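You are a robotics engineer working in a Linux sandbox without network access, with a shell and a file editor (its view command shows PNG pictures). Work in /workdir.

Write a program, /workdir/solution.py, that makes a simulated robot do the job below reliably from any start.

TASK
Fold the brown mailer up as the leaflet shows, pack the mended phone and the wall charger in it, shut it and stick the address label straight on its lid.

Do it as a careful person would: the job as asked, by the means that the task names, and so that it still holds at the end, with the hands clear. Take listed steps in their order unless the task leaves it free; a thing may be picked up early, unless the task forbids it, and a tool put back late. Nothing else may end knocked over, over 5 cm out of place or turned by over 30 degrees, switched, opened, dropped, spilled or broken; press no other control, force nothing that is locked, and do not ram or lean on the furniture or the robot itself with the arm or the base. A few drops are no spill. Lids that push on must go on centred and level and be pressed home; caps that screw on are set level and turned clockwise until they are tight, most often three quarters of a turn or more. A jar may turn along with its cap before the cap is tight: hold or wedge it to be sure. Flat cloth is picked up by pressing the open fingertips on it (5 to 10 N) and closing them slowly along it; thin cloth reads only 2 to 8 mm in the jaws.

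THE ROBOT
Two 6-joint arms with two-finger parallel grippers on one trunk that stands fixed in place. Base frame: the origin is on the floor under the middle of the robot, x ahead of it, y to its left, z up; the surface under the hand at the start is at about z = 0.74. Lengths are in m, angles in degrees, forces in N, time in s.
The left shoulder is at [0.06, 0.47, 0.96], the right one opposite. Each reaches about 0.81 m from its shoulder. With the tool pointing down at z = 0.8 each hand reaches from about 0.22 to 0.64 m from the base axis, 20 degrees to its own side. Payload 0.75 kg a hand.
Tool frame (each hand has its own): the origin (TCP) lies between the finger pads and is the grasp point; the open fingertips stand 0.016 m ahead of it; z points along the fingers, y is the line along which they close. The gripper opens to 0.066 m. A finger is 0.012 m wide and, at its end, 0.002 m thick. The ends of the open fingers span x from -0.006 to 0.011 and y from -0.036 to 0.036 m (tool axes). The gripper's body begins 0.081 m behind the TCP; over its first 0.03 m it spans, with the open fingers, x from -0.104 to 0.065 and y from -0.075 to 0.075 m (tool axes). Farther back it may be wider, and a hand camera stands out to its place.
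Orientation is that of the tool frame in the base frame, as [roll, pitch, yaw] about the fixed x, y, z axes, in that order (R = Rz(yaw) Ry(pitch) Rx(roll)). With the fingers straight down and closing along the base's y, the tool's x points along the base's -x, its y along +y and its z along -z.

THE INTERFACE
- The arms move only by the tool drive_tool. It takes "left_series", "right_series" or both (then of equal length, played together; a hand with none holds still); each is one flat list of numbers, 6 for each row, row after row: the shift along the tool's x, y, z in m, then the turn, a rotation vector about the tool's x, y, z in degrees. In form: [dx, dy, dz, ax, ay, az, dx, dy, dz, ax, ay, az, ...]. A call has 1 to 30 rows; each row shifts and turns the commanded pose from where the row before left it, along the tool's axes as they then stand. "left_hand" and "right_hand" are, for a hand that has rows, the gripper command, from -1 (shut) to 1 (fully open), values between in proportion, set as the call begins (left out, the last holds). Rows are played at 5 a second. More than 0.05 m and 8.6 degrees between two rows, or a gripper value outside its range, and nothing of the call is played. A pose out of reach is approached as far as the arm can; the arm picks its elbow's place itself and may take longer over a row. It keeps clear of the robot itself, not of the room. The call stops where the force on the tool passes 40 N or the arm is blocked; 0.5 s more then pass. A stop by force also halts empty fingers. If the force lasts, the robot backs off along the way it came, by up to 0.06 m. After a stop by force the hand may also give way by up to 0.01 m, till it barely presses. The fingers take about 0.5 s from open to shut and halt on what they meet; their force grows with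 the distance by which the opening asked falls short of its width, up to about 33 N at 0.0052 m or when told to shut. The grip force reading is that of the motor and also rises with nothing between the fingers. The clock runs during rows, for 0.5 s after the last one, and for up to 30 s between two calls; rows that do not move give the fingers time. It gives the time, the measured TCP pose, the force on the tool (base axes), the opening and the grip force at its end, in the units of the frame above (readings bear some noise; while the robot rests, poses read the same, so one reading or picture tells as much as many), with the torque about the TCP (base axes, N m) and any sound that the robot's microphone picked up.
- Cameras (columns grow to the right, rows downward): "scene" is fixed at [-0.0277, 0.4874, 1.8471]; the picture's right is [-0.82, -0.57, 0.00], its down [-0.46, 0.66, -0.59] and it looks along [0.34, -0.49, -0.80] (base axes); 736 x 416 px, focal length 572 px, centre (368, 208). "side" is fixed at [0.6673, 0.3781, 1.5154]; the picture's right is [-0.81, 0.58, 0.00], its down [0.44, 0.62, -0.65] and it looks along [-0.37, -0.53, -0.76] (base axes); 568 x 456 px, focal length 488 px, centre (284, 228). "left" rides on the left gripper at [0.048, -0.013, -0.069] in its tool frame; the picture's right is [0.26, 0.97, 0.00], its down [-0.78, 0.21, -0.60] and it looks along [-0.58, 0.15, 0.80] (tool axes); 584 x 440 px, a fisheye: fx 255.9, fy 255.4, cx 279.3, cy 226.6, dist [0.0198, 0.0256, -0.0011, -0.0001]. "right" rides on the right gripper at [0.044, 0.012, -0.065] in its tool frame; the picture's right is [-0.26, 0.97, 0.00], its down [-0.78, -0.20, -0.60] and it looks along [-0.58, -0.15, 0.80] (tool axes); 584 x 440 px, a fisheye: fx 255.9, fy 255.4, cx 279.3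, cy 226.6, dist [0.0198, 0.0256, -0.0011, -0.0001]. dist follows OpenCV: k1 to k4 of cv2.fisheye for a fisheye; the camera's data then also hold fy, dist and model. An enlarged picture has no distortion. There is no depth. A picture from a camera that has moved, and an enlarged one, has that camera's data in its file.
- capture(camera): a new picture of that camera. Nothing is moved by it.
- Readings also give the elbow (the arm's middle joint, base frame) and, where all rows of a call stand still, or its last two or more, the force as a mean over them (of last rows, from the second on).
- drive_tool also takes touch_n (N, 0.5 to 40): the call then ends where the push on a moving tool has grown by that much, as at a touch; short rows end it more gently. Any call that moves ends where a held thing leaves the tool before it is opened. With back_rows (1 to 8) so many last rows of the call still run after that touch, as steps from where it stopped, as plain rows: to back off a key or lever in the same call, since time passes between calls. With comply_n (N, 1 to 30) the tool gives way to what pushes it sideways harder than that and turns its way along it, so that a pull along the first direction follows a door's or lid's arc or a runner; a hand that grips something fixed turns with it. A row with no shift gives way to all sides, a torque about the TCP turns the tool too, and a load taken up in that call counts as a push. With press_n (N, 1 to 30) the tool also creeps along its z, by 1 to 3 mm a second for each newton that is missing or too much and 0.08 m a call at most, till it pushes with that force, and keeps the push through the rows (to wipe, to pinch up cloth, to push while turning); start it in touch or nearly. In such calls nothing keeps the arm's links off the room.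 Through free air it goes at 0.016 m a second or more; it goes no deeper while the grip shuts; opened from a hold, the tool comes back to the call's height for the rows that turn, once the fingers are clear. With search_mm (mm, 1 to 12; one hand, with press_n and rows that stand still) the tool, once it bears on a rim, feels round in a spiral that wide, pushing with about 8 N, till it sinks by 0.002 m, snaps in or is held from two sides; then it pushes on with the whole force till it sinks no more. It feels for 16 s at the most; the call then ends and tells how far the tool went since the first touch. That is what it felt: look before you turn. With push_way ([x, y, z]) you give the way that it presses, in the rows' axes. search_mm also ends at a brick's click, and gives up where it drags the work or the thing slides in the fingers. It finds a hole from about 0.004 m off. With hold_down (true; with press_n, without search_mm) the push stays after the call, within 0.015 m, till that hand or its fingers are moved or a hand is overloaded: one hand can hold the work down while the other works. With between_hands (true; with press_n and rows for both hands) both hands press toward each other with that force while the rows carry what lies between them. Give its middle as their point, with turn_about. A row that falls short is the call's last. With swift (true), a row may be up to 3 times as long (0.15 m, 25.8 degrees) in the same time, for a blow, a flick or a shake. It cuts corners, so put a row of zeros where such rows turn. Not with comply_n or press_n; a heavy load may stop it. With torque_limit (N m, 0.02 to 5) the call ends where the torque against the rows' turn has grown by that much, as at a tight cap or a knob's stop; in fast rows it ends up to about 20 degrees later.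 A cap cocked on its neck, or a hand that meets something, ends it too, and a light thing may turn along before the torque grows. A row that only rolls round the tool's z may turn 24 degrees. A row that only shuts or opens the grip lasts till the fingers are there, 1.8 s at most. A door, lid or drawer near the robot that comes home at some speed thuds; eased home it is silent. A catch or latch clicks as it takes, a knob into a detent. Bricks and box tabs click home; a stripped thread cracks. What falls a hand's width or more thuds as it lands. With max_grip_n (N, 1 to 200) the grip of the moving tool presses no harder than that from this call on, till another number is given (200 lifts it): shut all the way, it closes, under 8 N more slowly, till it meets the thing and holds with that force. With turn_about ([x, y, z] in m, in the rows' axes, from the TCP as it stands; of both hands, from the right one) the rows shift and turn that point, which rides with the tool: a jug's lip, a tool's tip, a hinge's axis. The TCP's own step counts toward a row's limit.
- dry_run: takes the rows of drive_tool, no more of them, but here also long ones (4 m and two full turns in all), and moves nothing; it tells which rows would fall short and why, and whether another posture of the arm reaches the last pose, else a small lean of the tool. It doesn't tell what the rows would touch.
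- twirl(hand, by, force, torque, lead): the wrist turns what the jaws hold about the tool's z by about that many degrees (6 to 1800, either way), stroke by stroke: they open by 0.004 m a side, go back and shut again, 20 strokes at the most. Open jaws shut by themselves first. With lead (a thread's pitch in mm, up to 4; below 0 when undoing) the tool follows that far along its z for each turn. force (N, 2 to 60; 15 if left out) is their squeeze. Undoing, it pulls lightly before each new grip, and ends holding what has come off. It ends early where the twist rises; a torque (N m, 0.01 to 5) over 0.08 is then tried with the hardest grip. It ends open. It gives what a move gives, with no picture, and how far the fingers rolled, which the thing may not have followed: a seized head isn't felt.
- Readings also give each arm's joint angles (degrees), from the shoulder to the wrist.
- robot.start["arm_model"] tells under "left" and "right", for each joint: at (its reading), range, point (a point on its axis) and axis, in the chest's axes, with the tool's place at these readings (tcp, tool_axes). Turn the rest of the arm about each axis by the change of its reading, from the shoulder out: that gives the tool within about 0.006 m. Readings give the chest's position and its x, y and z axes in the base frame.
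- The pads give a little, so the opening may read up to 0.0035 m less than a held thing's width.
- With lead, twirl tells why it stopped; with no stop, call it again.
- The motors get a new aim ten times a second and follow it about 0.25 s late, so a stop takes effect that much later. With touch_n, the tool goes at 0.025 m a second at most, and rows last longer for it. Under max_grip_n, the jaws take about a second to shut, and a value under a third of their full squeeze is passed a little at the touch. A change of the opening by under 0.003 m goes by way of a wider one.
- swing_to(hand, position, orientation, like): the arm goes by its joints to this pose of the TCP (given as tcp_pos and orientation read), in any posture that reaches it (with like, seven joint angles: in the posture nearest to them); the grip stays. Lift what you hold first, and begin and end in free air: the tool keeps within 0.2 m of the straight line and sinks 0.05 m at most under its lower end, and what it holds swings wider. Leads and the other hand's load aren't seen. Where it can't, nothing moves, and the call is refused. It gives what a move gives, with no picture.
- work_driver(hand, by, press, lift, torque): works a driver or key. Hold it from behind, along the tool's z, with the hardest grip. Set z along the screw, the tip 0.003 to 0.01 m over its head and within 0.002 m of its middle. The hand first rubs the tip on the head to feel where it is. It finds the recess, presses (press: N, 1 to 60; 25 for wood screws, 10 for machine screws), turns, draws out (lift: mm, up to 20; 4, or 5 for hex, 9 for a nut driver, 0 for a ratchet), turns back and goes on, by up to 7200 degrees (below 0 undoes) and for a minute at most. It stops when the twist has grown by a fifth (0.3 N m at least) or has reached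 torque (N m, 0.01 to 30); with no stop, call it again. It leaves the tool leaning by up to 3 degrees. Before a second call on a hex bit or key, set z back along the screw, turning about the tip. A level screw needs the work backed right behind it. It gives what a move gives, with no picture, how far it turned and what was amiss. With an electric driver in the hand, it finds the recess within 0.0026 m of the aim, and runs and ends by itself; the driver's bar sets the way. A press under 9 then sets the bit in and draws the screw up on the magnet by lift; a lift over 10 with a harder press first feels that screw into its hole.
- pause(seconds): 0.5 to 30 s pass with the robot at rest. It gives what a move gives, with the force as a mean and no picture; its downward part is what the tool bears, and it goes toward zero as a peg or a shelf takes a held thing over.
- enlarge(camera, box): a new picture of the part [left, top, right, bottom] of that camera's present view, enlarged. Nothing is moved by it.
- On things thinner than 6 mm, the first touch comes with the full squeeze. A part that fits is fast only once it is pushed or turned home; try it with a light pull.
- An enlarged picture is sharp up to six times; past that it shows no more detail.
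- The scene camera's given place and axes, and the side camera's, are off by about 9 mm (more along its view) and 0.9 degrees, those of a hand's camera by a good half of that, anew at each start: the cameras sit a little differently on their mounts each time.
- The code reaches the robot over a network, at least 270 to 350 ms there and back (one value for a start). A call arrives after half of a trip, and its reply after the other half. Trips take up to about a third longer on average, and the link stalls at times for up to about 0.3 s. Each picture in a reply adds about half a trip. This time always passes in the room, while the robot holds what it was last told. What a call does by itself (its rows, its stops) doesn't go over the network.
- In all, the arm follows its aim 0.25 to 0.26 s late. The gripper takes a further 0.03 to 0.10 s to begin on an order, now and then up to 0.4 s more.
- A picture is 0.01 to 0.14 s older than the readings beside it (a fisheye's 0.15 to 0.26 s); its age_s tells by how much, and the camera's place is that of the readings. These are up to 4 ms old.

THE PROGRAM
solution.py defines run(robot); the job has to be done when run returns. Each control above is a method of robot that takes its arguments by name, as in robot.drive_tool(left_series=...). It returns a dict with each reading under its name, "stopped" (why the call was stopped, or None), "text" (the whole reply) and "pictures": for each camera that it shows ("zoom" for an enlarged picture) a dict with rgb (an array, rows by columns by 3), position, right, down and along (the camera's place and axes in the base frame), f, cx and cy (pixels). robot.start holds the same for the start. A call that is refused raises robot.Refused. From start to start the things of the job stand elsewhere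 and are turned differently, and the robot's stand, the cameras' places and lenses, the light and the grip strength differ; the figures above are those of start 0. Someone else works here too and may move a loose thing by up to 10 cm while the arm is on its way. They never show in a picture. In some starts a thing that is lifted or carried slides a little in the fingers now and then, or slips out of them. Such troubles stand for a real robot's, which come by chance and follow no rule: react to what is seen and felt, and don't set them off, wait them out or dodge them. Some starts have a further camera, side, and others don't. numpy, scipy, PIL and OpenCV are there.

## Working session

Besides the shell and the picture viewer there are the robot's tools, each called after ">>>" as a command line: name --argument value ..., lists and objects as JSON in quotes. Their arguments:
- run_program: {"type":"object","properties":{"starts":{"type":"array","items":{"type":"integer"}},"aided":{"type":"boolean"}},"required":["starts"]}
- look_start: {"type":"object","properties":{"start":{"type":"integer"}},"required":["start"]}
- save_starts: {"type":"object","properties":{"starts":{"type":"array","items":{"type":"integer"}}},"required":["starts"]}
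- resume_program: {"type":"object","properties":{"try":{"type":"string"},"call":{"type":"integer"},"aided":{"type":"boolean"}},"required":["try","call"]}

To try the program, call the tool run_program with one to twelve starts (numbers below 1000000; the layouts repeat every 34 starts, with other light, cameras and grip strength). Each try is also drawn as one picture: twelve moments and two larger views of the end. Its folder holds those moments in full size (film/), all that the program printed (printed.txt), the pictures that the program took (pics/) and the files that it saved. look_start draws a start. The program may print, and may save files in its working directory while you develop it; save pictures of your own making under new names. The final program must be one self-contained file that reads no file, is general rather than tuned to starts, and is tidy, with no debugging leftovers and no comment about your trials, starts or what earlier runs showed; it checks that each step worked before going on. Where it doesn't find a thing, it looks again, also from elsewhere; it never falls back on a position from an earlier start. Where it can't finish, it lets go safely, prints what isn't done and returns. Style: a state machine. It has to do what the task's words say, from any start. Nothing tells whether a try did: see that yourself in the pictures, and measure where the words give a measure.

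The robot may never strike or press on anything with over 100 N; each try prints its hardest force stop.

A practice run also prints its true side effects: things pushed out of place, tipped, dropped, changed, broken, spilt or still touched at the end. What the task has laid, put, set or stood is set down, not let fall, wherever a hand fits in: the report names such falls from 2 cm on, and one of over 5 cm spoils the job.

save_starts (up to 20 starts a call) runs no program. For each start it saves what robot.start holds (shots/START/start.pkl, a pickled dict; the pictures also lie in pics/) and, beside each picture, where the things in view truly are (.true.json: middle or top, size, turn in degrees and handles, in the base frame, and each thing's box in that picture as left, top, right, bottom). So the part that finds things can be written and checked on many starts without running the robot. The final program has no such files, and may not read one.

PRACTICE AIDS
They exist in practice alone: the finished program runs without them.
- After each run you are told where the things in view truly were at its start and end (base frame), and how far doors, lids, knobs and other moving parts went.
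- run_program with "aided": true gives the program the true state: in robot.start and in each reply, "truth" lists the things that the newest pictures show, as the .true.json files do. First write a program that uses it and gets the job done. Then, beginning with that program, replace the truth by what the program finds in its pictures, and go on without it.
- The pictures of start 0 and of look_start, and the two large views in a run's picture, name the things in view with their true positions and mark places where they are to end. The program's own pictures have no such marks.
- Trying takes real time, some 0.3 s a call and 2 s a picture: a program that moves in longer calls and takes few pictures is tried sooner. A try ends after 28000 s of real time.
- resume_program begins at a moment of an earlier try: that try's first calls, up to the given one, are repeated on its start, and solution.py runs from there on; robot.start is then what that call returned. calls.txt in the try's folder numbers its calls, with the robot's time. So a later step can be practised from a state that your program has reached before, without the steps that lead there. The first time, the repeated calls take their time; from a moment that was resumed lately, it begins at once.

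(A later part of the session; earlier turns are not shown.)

```bash
cd /workdir && cat src/plan.py
```

```text
# ---------------------------------------------------------------- making room to work

PLACES = grid(np.arange(0.25, 0.425, 0.0125), np.arange(-0.26, 0.17, 0.02), np.arange(-135, -44, 5))
RESTS = grid(np.arange(0.22, 0.62, 0.02), np.arange(-0.5, 0.05, 0.02), np.arange(-180, 180, 30))
FLOOR = np.column_stack([PANELS['floor'].outline, np.zeros(4)])
AMPLE = 0.016
HALF_TURNS = (np.eye(4), np.diag([-1., -1, 1, 1]))
GOODS = ('phone', 'charger')
DRAG_SPOTS = ((115, 20), (115, -25), (105, 80), (100, 165), (58, 85), (58, 160), (58, 20))


def outline_points(folds):
    frames = np.array(list(panel_poses(folds).values()))
    return (np.einsum('nij,nj->ni', frames[RIM_PANEL, :3, :3], RIM) + frames[RIM_PANEL, :3, 3])[RIM_CREASE == 0][::3]


def footprint(name):
    return lattice(*np.outer(SIZES[name][:2], [-0.5, 0.5]), (0.008, 0.008), step=0.012)


class Planner(Sight):
    """Chooses places at which the hands can do a step, and moves the mailer and the goods there.

    A need is a hand, its pose in the frame of a thing and its opening."""

    def __init__(self, robot):
        super().__init__(robot)
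        self.holder, self.held, self.borrowed = None, None, None

    def card_margin(self, frames, but=(), off=()):
        """The room round the mailer at each of many frames; it is also to keep off open hands at the poses off."""
        edges = self.room.clearance(carried(frames, outline_points(self.folds)), but).min(1)
        margin = np.minimum(edges, self.room.support(carried(frames, FLOOR)).min(1))
        for T in off:
            k = np.flatnonzero(margin > -0.01)
            X = carried(frames[k], card_points(np.eye(4), self.folds)[::5])
            margin[k] = np.minimum(margin[k], hand_distance(T, OPEN, X.reshape(-1, 3)).reshape(X.shape[:2]).min(1).clip(0.018) - 0.013)
        return margin

    def hand_margin(self, frames, needs, margin=AMPLE, but=()):
        """The room that the needs leave, at most the given margin, for each of many frames."""
        frames = np.array(frames)
        margin = np.minimum(margin, np.full(len(frames), AMPLE))
        for side, T, _ in needs:
            k = np.flatnonzero(margin > -0.01)
            if len(k):
                margin[k] = np.minimum(margin[k], (self.arm[side].ease(frames[k] @ T) - 4) * 0.002)
            if T[2, 3] < 0.004:
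                margin[k] = np.minimum(margin[k], self.room.support(carried(frames[k], apply(T, FINGERTIPS))).min(1))
        for side, T, gap in needs:
            k = np.flatnonzero(margin > -0.01)
            X = carried(frames[k], hand_points(T, gap))
            stand = np.maximum(X[..., 0] - STAND_FRONT - 0.004, X[..., 2] - STAND_TOP).min(1)
            margin[k] = np.min([margin[k], 2 * stand, self.room.clearance(X, but).min(1) - 0.003], axis=0)
        return margin

    def best_place(self, ways, but=(), off=()):
        """Of several ways, each a list of needs, the one with most room; the place for it and its margin."""
        here = where(self.box)
        places = np.vstack([here, PLACES])
        frames = frames_at(places)
        card = np.minimum(self.card_margin(frames, but, off), AMPLE)
        tight = max(0, 0.004 - self.card_margin(frames[:1], but)[0])
        held = [self.grasp(self.holder)] if self.holder else []
        for f in (1, 0.8, 0.6, 0.4, 0.2):
            k = 1 + np.flatnonzero(card[1:] > -0.01)
            passing = frames_at(here + f * (places[k] - here))
            card[k] = np.minimum(card[k], 3 * (self.card_margin(passing, but) + tight))
            if f in (1, 0.6):
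                card[k] = self.hand_margin(passing, held, card[k], but)
        cost = 0.03 * np.linalg.norm((places - here) * [1, 1, 0.002], axis=1) + 1e-4 * np.abs(places[:, 2] + 90)
        cost[0] -= 0.007
        margins = np.array([self.hand_margin(frames, needs, card, but) for needs in ways.values()])
        scores = np.minimum(margins, 10 * margins) - cost - 0.001 * np.arange(len(ways))[:, None]
        way, k = np.unravel_index(scores.argmax(), scores.shape)
        return list(ways)[way], frames[k] if k else None, margins[way, k]

    def make_room(self, ways, off=()):
        """Move the mailer to where one of the ways can be done. Gives that way."""
        for _ in range(6):
            way, place, margin = self.best_place(ways, (), off)
            if margin < 0.0049 and set(GOODS) & set(self.room.things):
                other_way, other_place, wider = self.best_place(ways, GOODS)
                if wider > margin + 0.005:
                    end = self.box if other_place is None else other_place
                    self.clear_away(np.vstack([card_points(between(self.box, end, f), self.folds) for f in np.linspace(0, 1, 5)]
                                              + [hand_points(end @ T, gap) for _, T, gap in ways[other_way]]))
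            print('room',way,None if place is None else where(place)*[1e3,1e3,1],round(margin*1000))  #dev
            if margin < -0.004:
                raise Trouble('there is no room to work')
            if place is None:
                return way
            if not self.holder and self.folds['front'] > 65 and self.folds['lid'] < 60:
                holds = [(s, holding(s, self.folds['front'], u), 0.036) for u in (45, 0, -45) for s in SIDES]
                self.take_hold(*self.roomiest(holds, [self.box, place], [1, 0.2])[0][:2])
                continue
            self.move(place)
            if self.hand_margin([self.box], ways[way], self.card_margin(self.box[None], (), off))[0] > min(0.005, margin - 0.003):
                return way
        raise Trouble('the mailer does not go where it is put')

    # ---- moving the mailer

    def grasp(self, side):
        return side, inv(self.box) @ self.arm[side].T, self.arm[side].gap

    def look(self, *creases, near=None):
        super().look(*creases, near=near)
        self.held = self.grasp(self.holder)[1] if self.holder else None

    def follow(self):
        """The mailer has gone along with the hand that holds it."""
        self.box = on_table(*where(self.arm[self.holder].T @ inv(self.held)))

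    def sweep(self, side, at, way, angles, force, most):
        """Push a flap round: at gives the hand's pose for an angle and way the push. A hand that lags pushes harder."""
        for start, a in zip(angles, angles[1:]):
            for poses in ([at(x) for x in np.linspace(start, a, 4)[1:]], [at(a)], [at(a)]):
                self.work(side, poses, force * np.array(way(a)), step=0.012)
                self.follow()
                lag = (self.box @ at(a) - self.arm[side].T)[:3, 3] @ unit(self.arm[side].force)
                force = np.clip(force + 70 * (lag - 0.001), 0.5, most)
                if lag < 0.005:
                    break
            self.st(f'{a:.0f} F{force:.1f}', side)  #dev

    def roomiest(self, needs, frames, weights=1):
        """Of several needs, the one with most room at all the frames, and its margin; earlier ones are liked better."""
        margins = np.array([(AMPLE + (self.hand_margin(frames, [need]) - AMPLE) * weights).min() for need in needs])
        k = np.argmax(np.minimum(margins, 10 * margins) - 0.001 * np.arange(len(needs)))
        return needs[k], margins[k]

    def reach(self, side, T, gap):
        """Travel to a pose in the mailer's frame, and make sure that the mailer is still there."""
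        before = self.box
        self.travel(side, self.box @ T, gap)
        if not self.holder:
            self.look(near=side)
            if np.divide(apart(before, self.box), (0.012, 4)).max() > 1:
                raise Trouble('the mailer has been moved')

    def press(self, force, *needs):
        """Set fingertips on the card and bear down."""
        for side, T, gap in needs:
            self.reach(side, raised(T, 18 + 1000 * max(0, 0.0515 - T[1, 3]) * sind(self.folds['floor'])), gap)
        self.go({side: [self.box @ raised(T, h) for h in (6, 2, -1.5)] for side, T, _ in needs}, step=0.005)
        self.folds['floor'] = 0
        self.bear_down(force, *(side for side, _, _ in needs))

    def carry(self, sides, place, weight, friction):
        """Move the hands that are on the mailer so that it comes to a place."""
        grasps = {s: inv(self.box) @ self.arm[s].goal for s in sides}
        pull = {s: (place @ T - self.box @ T)[:3, 3] for s, T in grasps.items()}
        self.go({}, force={s: friction * d / (np.linalg.norm(d) + 0.01) - weight * UP for s, d in pull.items()})
        self.go({s: [between(self.box, place, f) @ T for f in (0.25, 0.5, 0.75, 1)] for s, T in grasps.items()}, step=0.013, turn=4)
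        self.box = place
        self.settle(*sides, within=0.004, tries=2)

    def move(self, place):
        """Take the mailer to a place, or as far toward it as there is room: by its front wall, or by pressing on it."""
        if self.holder:
            self.park(OTHER[self.holder], beside=place)
            self.relax(self.holder)
            self.carry([self.holder], place, 1, 0)
            return self.look()
        if self.folds['lid'] > 60:
            choices = [[(s, hand(s, [0, 0, 61], (10, 0), 180, low=True), 0.06) for s in BOTH]]
        else:
            spots = DRAG_SPOTS[:None if self.folds['back'] < 8 else 2]
            choices = [[(s, on_card(s, u, v, (20, lean)), 0) for u, v in spots for lean in (-10, 15)] for s in SIDES]
        for part in (1, 0.6, 0.3):
            frames = [between(self.box, place, part * f) for f in (0, 0.5, 1)]
            needs, margins = zip(*(self.roomiest(choice, frames) for choice in choices))
            if min(margins) > 0:
                break
        sides = [side for side, _, _ in needs]
        self.park(*SIDES)
        self.press(6, *needs)
        for _ in range(3):
            self.carry(sides, frames[-1], 6, 3 / len(sides))
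            self.look()
            if np.divide(apart(self.box, frames[-1]), (0.004, 2)).max() < 1:
                break
        self.lift_off(*sides)
        self.park(*sides)
        self.look()

    def take_hold(self, side, T):
        self.park(OTHER[side])
        self.reach(side, backed(T, 50), 0.036)
        self.work(side, [T], step=0.015)
        self.settle(side, within=0.002)
        if self.close(side, 0, wait=4) < 0.0008:
            raise Trouble('the front wall is not between the fingers')
        self.holder, self.folds['front'] = side, 90
        self.look()

    def hold(self, side, u=45, lean=25):
        """Have the front wall between the fingers of this hand."""
        if self.holder == side and apart(self.grasp(side)[1], holding(side, 90, u, lean))[0] < 0.015:
            return
        self.make_room({side: [(side, holding(side, 80, u, lean), 0.036)]})
        self.let_go()
        self.take_hold(side, holding(side, self.folds['front'], u, lean))

    def let_go(self):
        side, self.holder = self.holder, None
        if side:
            self.relax(side)
            self.close(side, 0.036)
            self.back_off(side)
            self.park(side)
            self.look('front')

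    # ---- moving the goods

    def grip_margin(self, name, frames, lean, mailer=True):
        """The room for the hand to grip a thing at each of many frames; the mailer may be left out."""
        margin = self.hand_margin(frames, [('right', gripping(lean, z), OPEN) for z in (5, 50)], but=[name])
        card, k = card_points(self.box, self.folds), np.flatnonzero(margin > -0.01)
        if mailer and len(k):
            X = carried(np.array(frames)[k], np.vstack([hand_points(gripping(lean, z), OPEN)[::2] for z in (5, 50)]))
            near = cKDTree(card[card[:, 2] > TABLE + 0.006]).query(X, distance_upper_bound=0.04)[0]
            margin[k] = np.minimum(margin[k], near.min(1) - 0.014)
        return margin

    def grips(self, name, mailer=True):
        """The ways to pick a thing up: for each lean of the hand that has room, the frame in which to grip it."""
        frames = [self.room.things[name] @ turn for turn in HALF_TURNS]
        margins = {lean: self.grip_margin(name, frames, lean, mailer) for lean in (8, -8, 20, -20)}
        return {lean: frames[margin.argmax()] for lean, margin in margins.items() if margin.max() > 0.002}

    def rest_margin(self, name, frames):
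        """The room round a thing at each of many frames."""
        rim = carried(frames, footprint(name))
        card = cKDTree(card_points(self.box, self.folds)[:, :2]).query(rim[..., :2])[0] - 0.008
        return np.min([self.room.support(rim) - 0.006, self.room.clearance(rim, [name]), card], axis=0).min(1)

    def fetch(self, name):
        """Slide a thing that cannot be gripped where it lies to a spot nearby where it can."""
        here = where(self.room.things[name])
        shifts = grid(np.arange(-0.12, 0.121, 0.012), np.arange(-0.12, 0.121, 0.012), [0])
        margin = np.max([self.grip_margin(name, frames_at(here + shifts) @ turn, 8) for turn in HALF_TURNS], axis=0)
        margin = np.min([margin] + [self.rest_margin(name, frames_at(here + f * shifts)) + 0.02 * (1 - f) for f in (0.3, 0.6, 1)], axis=0)
        shift = shifts[np.argmax(margin - 0.05 * np.linalg.norm(shifts, axis=1))]
        print('fetch',name,here*[1e3,1e3,1],shift*1e3,round(margin.max()*1000))  #dev
        ends = [on_table(*here[:2] + d, -90) for d in (0, shift[:2])]
        top = SIZES[name][2] * 1000
        tips = [('right', hand('right', [0, 0, top], lean, low=True), 0) for lean in ((10, 0), (0, 25), (35, -30))]
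        T = max(tips, key=lambda need: self.hand_margin(ends, [need], but=[name]).min())[1]
        self.travel('right', raised(ends[0] @ T, 20), 0)
        self.settle('right', within=0.003)
        self.go({'right': [raised(ends[0] @ T, h) for h in (5, -1)]}, step=0.005)
        self.go({}, force={'right': 20 * shift - 4 * UP}, wait=1)
        self.go({'right': raised(ends[1] @ T, -1)}, step=0.01)
        self.lift_off('right')
        self.room.things[name] = on_table(*here + shift)
        self.park('right')
        raise Again

    def pick(self, name, lean):
        arm = self.arm['right']
        frame = self.grips(name)[lean]
        self.travel('right', frame @ gripping(lean, 45), OPEN)
        self.settle('right', within=0.003)
        found = self.find(name, near='right')
        found = min((found @ turn for turn in HALF_TURNS), key=lambda F: apart(F, frame)[1])
        if np.divide(apart(found, frame), (0.015, 12)).max() > 1:
            raise Trouble(f'the {name} has been moved')
        self.go({'right': found @ gripping(lean, 25)})
        self.settle('right', within=0.0015)
        self.go({'right': found @ gripping(lean, 5)}, step=0.008)
        if abs(self.close('right', 0, wait=5) - SIZES[name][1]) > 0.007:
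            raise Trouble(f'the {name} is not between the fingers')
        self.borrowed, arm.load = ('right', arm.goal), (inv(arm.goal) @ self.room.things.pop(name), SIZES[name])

    def put(self, name, T, height):
        """Set the held thing down from above, so that the hand ends at a pose."""
        self.go({'right': raised(self.arm['right'].goal, height)}, step=0.015)
        self.travel('right', raised(T, height))
        self.settle('right', within=0.002)
        self.go({'right': raised(T, 22)}, step=0.015)
        self.go({'right': T}, step=0.006, wait=1)
        if abs(self.arm['right'].gap - SIZES[name][1]) > 0.007:
            raise Slipped(f'the {name} has slipped out')
        self.close('right', min(OPEN, self.arm['right'].gap + 0.007), wait=3)
        self.borrowed = None
        self.go({'right': raised(T, 20)}, step=0.008)
        self.go({'right': raised(T, height + 10)})

    def clear_away(self, used):
        """If one of the goods lies near these points, set it aside."""
        used = used[used[:, 2] < TABLE + 0.04]
        away = {name: block_distance(T, SIZES[name], used).min() for name, T in self.room.things.items() if name in GOODS}
        name = min(away, key=away.get)
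        if away[name] > 0.012:
            return
        self.let_go()
        self.find(name)
        lean = next(iter(self.grips(name)), None)
        if lean is None:
            self.fetch(name)
        frames = frames_at(RESTS)
        margin = np.minimum(self.grip_margin(name, frames, lean), self.rest_margin(name, frames) - 0.008)
        free = cKDTree(used[:, :2]).query(carried(frames, footprint(name))[..., :2])[0].min(1)
        k = np.argmax(np.minimum(free, 0.1) + 20 * np.minimum(margin, 0.006))
        print('aside',name,RESTS[k],free[k],margin[k])  #dev
        if margin[k] > 0 and free[k] > max(away[name], 0) + 0.006:
            self.pick(name, lean)
            self.put(name, frames[k] @ gripping(lean, 5.5), 30)
            self.room.things[name] = frames[k]
            self.park('right')
            raise Again
```

```bash
cd /workdir && cat src/poses.py src/bench.py src/card.py
```

```text
# ---------------------------------------------------------------- hand poses in the mailer's frame

WALLS = {'back': 1, 'front': -1}


def hand(side, tip, lean=(0, 0), spin=-90, finger=None, gap=66, low=False):
    """A hand pose (mm), written for the right hand and mirrored for the left.

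    lean: to where the hand leans from its tip, along u and v; spin: on which side its camera is;
    finger: the tip is that of the finger on this side; low: the tip's lowest corner counts."""
    mirror = np.array([SIGN[side], 1, 1])
    z = -unit([*np.tan(np.radians(lean)), 1]) * mirror
    R = axes(z, np.cross(-UP, np.array([cosd(spin), sind(spin), 0]) * mirror))
    p = np.array(tip, float) * mirror / 1000
    if finger is not None:
        p -= R[:, 1] * np.sign(R[:, 1] @ (np.array([*finger, 0]) * mirror)) * gap / 2000
    if low:
        p[2] += 0.005 * abs(R[2, 0]) + 0.002 * abs(R[2, 1])
    return pose(p, R)


def touching(side, name, spot, folds, lean, spin, off=0):
    """The pose that lays shut fingertips on the outer face of a panel of the right half, or off mm from it.

    Where the finger's flank would meet the panel's edge first, the tip stands that much farther off."""
    P = panel_poses(folds)[name]
    normal, edge = -P[:3, 2], apply(P, RIM[RIM_PANEL == NAMES.index(name)])
    tip = apply(P, [spot[0] / 1000, spot[1] / 1000, 0]) * 1000
    tip += normal * (np.abs(normal @ hand('right', tip, lean, spin)[:3, :2]) @ [5, 2])
    while hand_distance(hand('right', tip, lean, spin), 0, edge).min() < 0:
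        tip += normal
    return hand(side, tip + off * normal, lean, spin)


def on_card(side, u, v, lean, spin=-90):
    return hand(side, [u, v, CARD * 1000], lean, spin, low=True)


def across_ear(side, lean, z=1, v=51.3, gap=62, rock=0):
    """The open hand across a front ear, turned about the fingertip that stands v before the floor's middle."""
    turned = pose([SIGN[side] * 0.098, -v / 1000, z / 1000], rot([-np.radians(lean), 0, 0]))
    return turned @ hand(side, [0, 0, 0], (rock, 0), 0, (0, 1), gap)


def tipping(grasp, a):
    """The hand that holds the front wall upright, with the floor tipped up about the back crease."""
    return pose([0, 0.103 * (1 - cosd(a)), 0.103 * sind(a)]) @ grasp


def before_front(side, a, off=0):
    """Shut fingers whose flank meets the front wall's edge."""
    return hand(side, [25, -61 - 59 * cosd(a) - off, max(6, 59 * sind(a) - 15)], (22, -5))


def on_front(side, a):
    return touching(side, 'front', (25, -96), {'front': a}, (22, -5), -90)


def behind_back(side, a):
    """Shut fingers under the lid, then ever nearer to the back crease as the wall goes over."""
    r, lean = np.interp(a, [85, 140, 146], [180, 65, 50]), (np.interp(a, [70, 125], [58, 20]), np.interp(a, [70, 110], [0, 10]))
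    return hand(side, [np.interp(a, [85, 140], [45, 10]), 51.5 + r * cosd(a) + 6 * sind(a), r * sind(a) - 3 * cosd(a)], lean)


def holding(side, front, u=45, lean=25):
    return hand(side, [u, -51.5 - 45 * cosd(front), 32], (lean, 0), 180)


def on_ear(side, wall, a, off=0):
    folds = {'front': 90, 'back': 88, f'right {wall} ear': a}
    return touching(side, f'right {wall} ear', (118, 77 * WALLS[wall]), folds, (53, np.interp(a, [60, 120], [0, -10])), -100, off)


def on_back(side, a, off=0):
    return touching(side, 'right wing', (97, 135), {'back': a}, (55, 5), -90, off)


def under_side(side, u):
    return hand(side, [u, -12, 22], (50, 0))


def on_side(side, a):
    lean, spin = np.interp(a, [25, 45, 70, 92], [50, 42, 32, 22]), np.interp(a, [45, 70, 92], [-90, -45, 30])
    return touching(side, 'right inner', (186, -12), {'right outer': a}, (lean, 0), spin)


def astride_side(side, u, z, lean, gap):
    return hand(side, [u, -8, z], (lean, -6), 90, (-1, 0), gap)


def on_rim(side, z):
    return hand(side, [79.5, -8, z], (0, -12), 0)


def on_wing(side, a, off=0):
    folds = {'back': np.interp(a, [80, 130], [91, 84]), 'lid': np.interp(a, [70, 140], [10, -8]), 'right wing': a}
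    return touching(side, 'right wing', (117, 155), folds, (55, np.interp(a, [60, 150], [0, -25])), -90, off)


def pinching_tuck(side, back, lid, tuck):
    frame = lambda **folds: panel_poses({'back': back, **folds})['tuck']
    tip = apply(frame(), [0, 0.246, CARD / 2]) * 1000
    return frame(lid=lid, tuck=tuck) @ inv(frame()) @ hand(side, [20, *tip[1:]], (20, 4), 180)


def steadying(side, z):
    return hand(side, [86, 0, z], (42, 0), 0, gap=60, low=True)


def lid_spot(r, lid, tuck=0):
    """A spot (mm) on the outside of the tuck flap, r beyond its crease, or on the lid if r is below zero."""
    poses = panel_poses({'back': np.interp(lid, [-45, -30], [85, 89]), 'lid': lid, 'tuck': tuck})
    return apply(poses['tuck' if r > 0 else 'lid'], [0.02, 0.2102 + r / 1000, 0]) * 1000


def behind_lid(side, lid, r, lean, off=0):
    """The open hand's far finger behind the lid, r from the tuck flap's crease."""
    tip = max(lid_spot(-r, lid), lid_spot(0, lid) - r * np.array([0, sind(lean), cosd(lean)]), key=lambda p: p[1])
    return hand(side, tip + [0, off, 0], (10, lean), 180, (0, 1))


def astride_lid(side, lid, tuck, a, b):
    """One finger on the lid and one on the tuck flap, a and b from their crease: the pose and the opening."""
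    A, B = lid_spot(-a, lid), lid_spot(b, lid, tuck)
    gap = np.linalg.norm(A - B)
    return hand(side, A, (10, np.degrees(np.arcsin((B[2] - A[2]) / gap))), 180, (0, 1), gap), gap / 1000


def on_lid(side, lid, lean=0, gap=66):
    return hand(side, lid_spot(-47, lid), (10, lean), 180, (0, 1), gap)


def gripping(lean, z):
    """The right hand across the middle of a thing that lies with its length along u."""
    return hand('right', [0, 0, z], (lean, 0), 180)


def pinching_label(swing, spin, back=0, up=0):
    """The left hand at the near end of the label, in the label's frame; it may swing about its closing line."""
    T = hand('left', [0, -28 - back, up], (0, -50), spin)
    return T @ pose(R=rot([0, np.radians(swing), 0]))


LABEL_SPOT = pose([0.016, 0, 0.061])
LABEL_GRIPS = ((0, 0), (0, 180), (20, 0), (-20, 180), (40, 0), (-40, 180), (-40, 0), (40, 180))


def laying(grip, a, up=0, back=0):
    """The hand that holds the label by its near end, with its far end on the lid and a degrees between them."""
    return LABEL_SPOT @ pinching_label(*grip, 66 * cosd(a) - 65 + back, 66 * sind(a) + up)


def label_in_fingers(grip):
    """The label's frame in that of the hand, once it stands straight out from the fingers."""
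    return inv(pinching_label(*grip)) @ pose([0, -0.028, 0], rot([np.radians(-40), 0, 0])) @ pose([0, 0.028, 0])


def on_label(u=0, v=25, z=0):
    return LABEL_SPOT @ hand('right', [u, v, z], (25, 28), 180, low=True)


def dabbing(v, z=0):
    return LABEL_SPOT @ hand('right', [0, v, z], (0, 0), -90)

# ---------------------------------------------------------------- moving about the bench

class Bench(Hands):
    """Both hands, with what is known of the mailer and of the things round it."""

    def __init__(self, robot):
        super().__init__(robot)
        self.box, self.folds, self.room = None, dict.fromkeys(NAMES, 0.), None

    def spare(self, T, gap, X, load):
        """The least distance of a hand and its load from the points X, the table, the robot's stand and the things about."""
        P = hand_points(T, gap)
        near = X[np.abs(X - apply(T, [0, 0, -0.08])).max(1) < 0.2]
        distances = [P[:, 2] - TABLE, np.maximum(P[:, 0] - STAND_FRONT, P[:, 2] - STAND_TOP), hand_distance(T, gap, near)]
        if self.room:
            distances.append(self.room.clearance(P))
        if load:
            distances.append(block_distance(T @ load[0], load[1], near))
        return np.concatenate(distances).min()

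    def parking(self, side, like=None, beside=None):
        """A pose beside the mailer, and beside the place it is to go to, from which the hand's camera sees it."""
        y = -SIGN[side] * max(-SIGN[side] * T[1, 3] for T in (self.box, self.box if beside is None else beside))
        T = on_table(0.3, np.clip(y, -0.12, 0.06), -90) @ hand(side, [220, 0, 160], (25, 0))
        T[:3, 3] += np.clip(-SIGN[side] * (y - T[1, 3]) + 0.22, 0, 0.1) * np.array([0, -SIGN[side], 0.7])
        return T if like is None else pose(T[:3, 3], axes(T[:3, 2], like[:3, 1]))

    def routes(self, side, A, B):
        """Poses to go by from A to B: first plain ones, then ever more roundabout ones."""
        over = lambda T, h: raised(T, max(0, h - (T[2, 3] - TABLE) * 1000))
        yield []
        for h in (60, 110, 160):
            yield [over(A, h), over(B, h)]
        for h, back in grid([0, 110, 160], [0, 50]):
            yield [over(backed(A, back), h), self.parking(side, A), self.parking(side, B), over(backed(B, back), h)]
        chance = np.random.default_rng(0)
        for k in range(150):
            out, into = (raised(backed(T, chance.uniform(0, 90)), chance.uniform(0, 30 + k)) for T in (A, B))
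            middle = between(out, into, chance.uniform())
            middle[:3, 3] += chance.uniform([-0.12, -0.12, 0], [0.08, 0.12, 0.14])
            yield [out, middle, into]

    def travel(self, side, T, gap=None):
        """Take a hand to a pose by a way that is clear, and set its opening."""
        arm, other = self.arm[side], self.arm[OTHER[side]]
        gap = arm.grip if gap is None else gap
        A, goal = arm.goal, arm.posture(T)
        if goal is None:
            raise Trouble(f'the {side} hand cannot reach {np.round(T[:3, 3], 3)}')
        X = np.vstack([hand_points(other.T, other.gap), card_points(self.box, self.folds)])
        spare = lambda P: self.spare(P, max(gap, arm.gap), X, arm.load)
        ends = [(spare(E), E) for E in (A, T)]
        best, most = None, -0.012
        for k, route in enumerate(self.routes(side, A, T)):
            stops = [arm.aim] + [arm.posture(P) for P in route] + [goal]
            if any(q is None for q in stops):
                continue
            path, least = [], 1
            for a, b in zip(stops, stops[1:]):
                n = max(np.abs(b - a).max() / 0.13, apart(arm.true(a), arm.true(b))[0] / 0.03)
                path += list(np.linspace(a, b, int(np.ceil(n)) + 1)[1:])
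            for P in map(arm.true, path):
                least = min(least, spare(P) - min(0.02, *(e + 0.15 * apart(P, E)[0] for e, E in ends)))
                if least < most:
                    break
            else:
                best, most = path or [goal], least
            if most > -0.001 - 1e-4 * k:
                break
        if k > 9: print('route',k,round(most*1000))  #dev
        if best is None:
            raise Trouble(f'the {side} hand finds no clear way to {np.round(T[:3, 3], 3)}')
        self.lead({side: best}, {side: gap}, {side: np.zeros(3)}, free=True, wait=1)

    def park(self, *sides, beside=None):
        for side in sides:
            T = self.parking(side, beside=beside)
            if np.divide(apart(self.arm[side].goal, T), (0.03, 5)).max() > 1:
                self.travel(side, T)

    def work(self, side, poses, push=None, gap=None, **options):
        """Lead a hand through poses in the mailer's frame; push is a force in that frame, mirrored for the left hand."""
        force = None if push is None else {side: self.box[:3, :3] @ np.multiply(push, [SIGN[side], 1, 1])}
        self.go({side: [self.box @ T for T in poses]}, force=force, grip=None if gap is None else {side: gap}, **options)

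    def bear_down(self, force, *sides):
        self.go({}, force={s: -force * UP for s in sides}, wait=1)

    def relax(self, *sides):
        """Stop pushing, so that the hands stay where they are."""
        for s in sides:
            self.arm[s].trim = np.zeros(6)
        self.lead({s: [self.arm[s].q] for s in sides}, force={s: np.zeros(3) for s in sides})

    def lift_off(self, *sides):
        self.relax(*sides)
        self.go({s: [raised(self.arm[s].goal, h) for h in (5, 25)] for s in sides}, step=0.012)

    def back_off(self, side, height=0.09):
        """Draw a hand back along its fingers till their tips are at this height."""
        T = self.arm[side].goal
        self.go({side: backed(T, np.clip((TABLE + height - T[2, 3]) / -T[2, 2] * 1000, 20, 110))}, sliding=True)

# ---------------------------------------------------------------- the mailer
# Its frame lies under the middle of its floor: u to the right, v to the back, z up.

CARD = 0.0026
Panel = namedtuple('Panel', 'parent pivot axis outline')


def panel(parent, pivot, axis, outline):
    outline = np.array(outline) / 1000
    if cv2.contourArea(np.float32(outline), True) < 0:
        outline = outline[::-1]
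    return Panel(parent, np.array([*np.divide(pivot, 1000), CARD / 2]), np.array([*axis, 0.]), outline)


def cut_blank():
    """The panels as they lie flat (mm), each with the crease that joins it to its parent."""
    whole = lambda half: half + [(-u, v) for u, v in half[::-1]]
    panels = {
        'floor': panel(None, (0, 0), (1, 0), whole([(88.3, -51.5), (88.3, 51.5)])),
        'front': panel('floor', (0, -51.5), (-1, 0), whole(
            [(0.01, -100.3), (5.1, -101.7), (8.8, -105.4), (10.2, -110.4), (85, -110.4), (85, -51.5)])),
        'back': panel('floor', (0, 51.5), (1, 0), whole([(85, 51.5), (85, 110.6)])),
        'lid': panel('back', (0, 110.6), (1, 0), whole([(77, 110.6), (77, 210.2)])),
        'tuck': panel('lid', (0, 210.2), (1, 0), whole(
            [(72.1, 210.2), (72.1, 240.7), (70.5, 249), (65.7, 256.3), (58.5, 261), (50, 262.7)]))}
    ear = [(85, 107.8), (107.7, 106.7), (131.5, 92.7), (131.5, 59.2), (127.3, 55), (85, 54.5)]
    flaps = (
        ('outer', 'floor', 88.3, [(88.3, -51.5), (93, -52.8), (147.3, -52.8), (147.3, 52.8), (93, 52.8), (88.3, 51.5)]),
        ('top', '{} outer', 147.3, [(147.3, -48.6), (154.1, -48.6), (154.1, 48.6), (147.3, 48.6)]),
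        ('inner', '{} top', 154.1, [(154.1, -48.6), (209.6, -45.5), (209.6, -9.1), (212.6, -7), (212.6, 7), (209.6, 9.1),
                                    (209.6, 45.5), (154.1, 48.6)]),
        ('front ear', 'front', 85, [(u, -v) for u, v in ear]),
        ('back ear', 'back', 85, ear),
        ('wing', 'lid', 77, [(77, 203.3), (126.3, 186.2), (126.3, 155), (115, 136.7), (101.5, 122.7), (91.5, 117), (77, 113.7)]))
    for side, sign in SIGN.items():
        for name, parent, crease, outline in flaps:
            panels[f'{side} {name}'] = panel(parent.format(side), (sign * crease, 0), (0, -sign), [(sign * u, v) for u, v in outline])
    return panels


PANELS = cut_blank()
NAMES = list(PANELS)
CREASES = NAMES[1:]
SLOTS = [np.array([(s * 78.8, -10.9), (s * 78.8, 10.9), (s * 83.4, 10.9), (s * 83.4, -10.9)][::s]) / 1000 for s in (-1, 1)]


def carries(crease, name):
    return name is not None and (name == crease or carries(crease, PANELS[name].parent))


def panel_poses(folds):
    """Where each panel is, in the mailer's frame, when the creases are folded by these angles.

    The floor's angle is that by which it is tipped up about the back crease."""
    heel, R = np.array([0, 0.0515, 0]), rot([-np.radians(folds.get('floor', 0.)), 0, 0])
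    poses = {'floor': pose(heel - R @ heel, R)}
    for name in CREASES:
        p = PANELS[name]
        R = rot(p.axis * np.radians(folds.get(name, 0.)))
        poses[name] = poses[p.parent] @ pose(p.pivot - R @ p.pivot, R)
    return poses


def along_outline(outline, step):
    """Points along a polygon, and the outward direction at each."""
    points, outward = [], []
    for a, b in zip(outline, np.roll(outline, -1, 0)):
        n = int(round(np.linalg.norm(b - a) / step))
        points += [a + (b - a) * (k + 0.5) / n for k in range(n)]
        outward += [unit(b - a)[::-1] * [1, -1]] * n
    return np.array(points), np.array(outward)


def rim_samples():
    """Points round all panels: the panel, the place, the outward direction and the crease (0 at a cut edge)."""
    rows = []
    for k, (name, own) in enumerate(PANELS.items()):
        joins = [c for c in CREASES if name in (c, PANELS[c].parent)]
        for outline in [own.outline] + SLOTS * (name == 'floor'):
            for xy, out in zip(*along_outline(outline, 0.005)):
                on = [c for c in joins if abs((xy - PANELS[c].pivot[:2]) @ PANELS[c].axis[1::-1]) < 1e-4]
                rows.append([k, *xy, 0, *out, 0, NAMES.index(on[0]) if on else 0])
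    rows = np.array(rows)
    return rows[:, 0].astype(int), rows[:, 1:4], rows[:, 4:7], rows[:, 7].astype(int)


RIM_PANEL, RIM, RIM_OUT, RIM_CREASE = rim_samples()
CARRIES = np.array([[carries(c, name) for c in CREASES] for name in NAMES])


def inside(outline, xy):
    a, b, x, y = outline.T, np.roll(outline, -1, 0).T, xy[:, :1], xy[:, 1:2]
    return (((a[1] > y) != (b[1] > y)) & (x < a[0] + (y - a[1]) * (b[0] - a[0]) / (b[1] - a[1] + 1e-12))).sum(1) % 2 == 1


def panel_fill(name):
    outline = PANELS[name].outline
    xy = grid(*[np.arange(a + 0.006, b, 0.012) for a, b in zip(outline.min(0), outline.max(0))])
    xy = np.vstack([xy[inside(outline, xy)], RIM[RIM_PANEL == NAMES.index(name), :2][::2]])
    return np.column_stack([xy, np.full(len(xy), CARD / 2)])


FILL = {name: panel_fill(name) for name in NAMES}


def card_points(box, folds):
    return np.vstack([apply(box @ T, FILL[name]) for name, T in panel_poses(folds).items()])


def edges_in_view(folds, eye):
    """The edges that an eye sees: points, outward directions, directions along them and their panels."""
    frames = np.array(list(panel_poses(folds).values()))
    eyes = np.einsum('kji,kj->ki', frames[:, :3, :3], eye - frames[:, :3, 3])
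    faces = CARD * (eyes[:, 2] > CARD / 2)
    R = frames[RIM_PANEL, :3, :3]
    X = np.einsum('nij,nj->ni', R, RIM + faces[RIM_PANEL, None] * UP) + frames[RIM_PANEL, :3, 3]
    far = np.linalg.norm(eye - X, axis=1)
    bent = np.array([True] + [abs(folds.get(c, 0)) > 25 for c in CREASES])
    seen = (np.abs(eyes[RIM_PANEL, 2]) > 0.12 * far) & bent[RIM_CREASE]
    for k, name in enumerate(NAMES):
        L = apply(inv(frames[k]), X)
        t = (faces[k] - L[:, 2]) / (eyes[k, 2] - L[:, 2] + 1e-12)
        behind = np.flatnonzero(seen & (RIM_PANEL != k) & (t * far > 0.001) & (t < 1))
        seen[behind[inside(PANELS[name].outline, L[behind] + t[behind, None] * (eyes[k] - L[behind]))]] = False
    out = np.einsum('nij,nj->ni', R[seen], RIM_OUT[seen])
    return X[seen], out, np.cross(out, R[seen, :, 2]), RIM_PANEL[seen]
```

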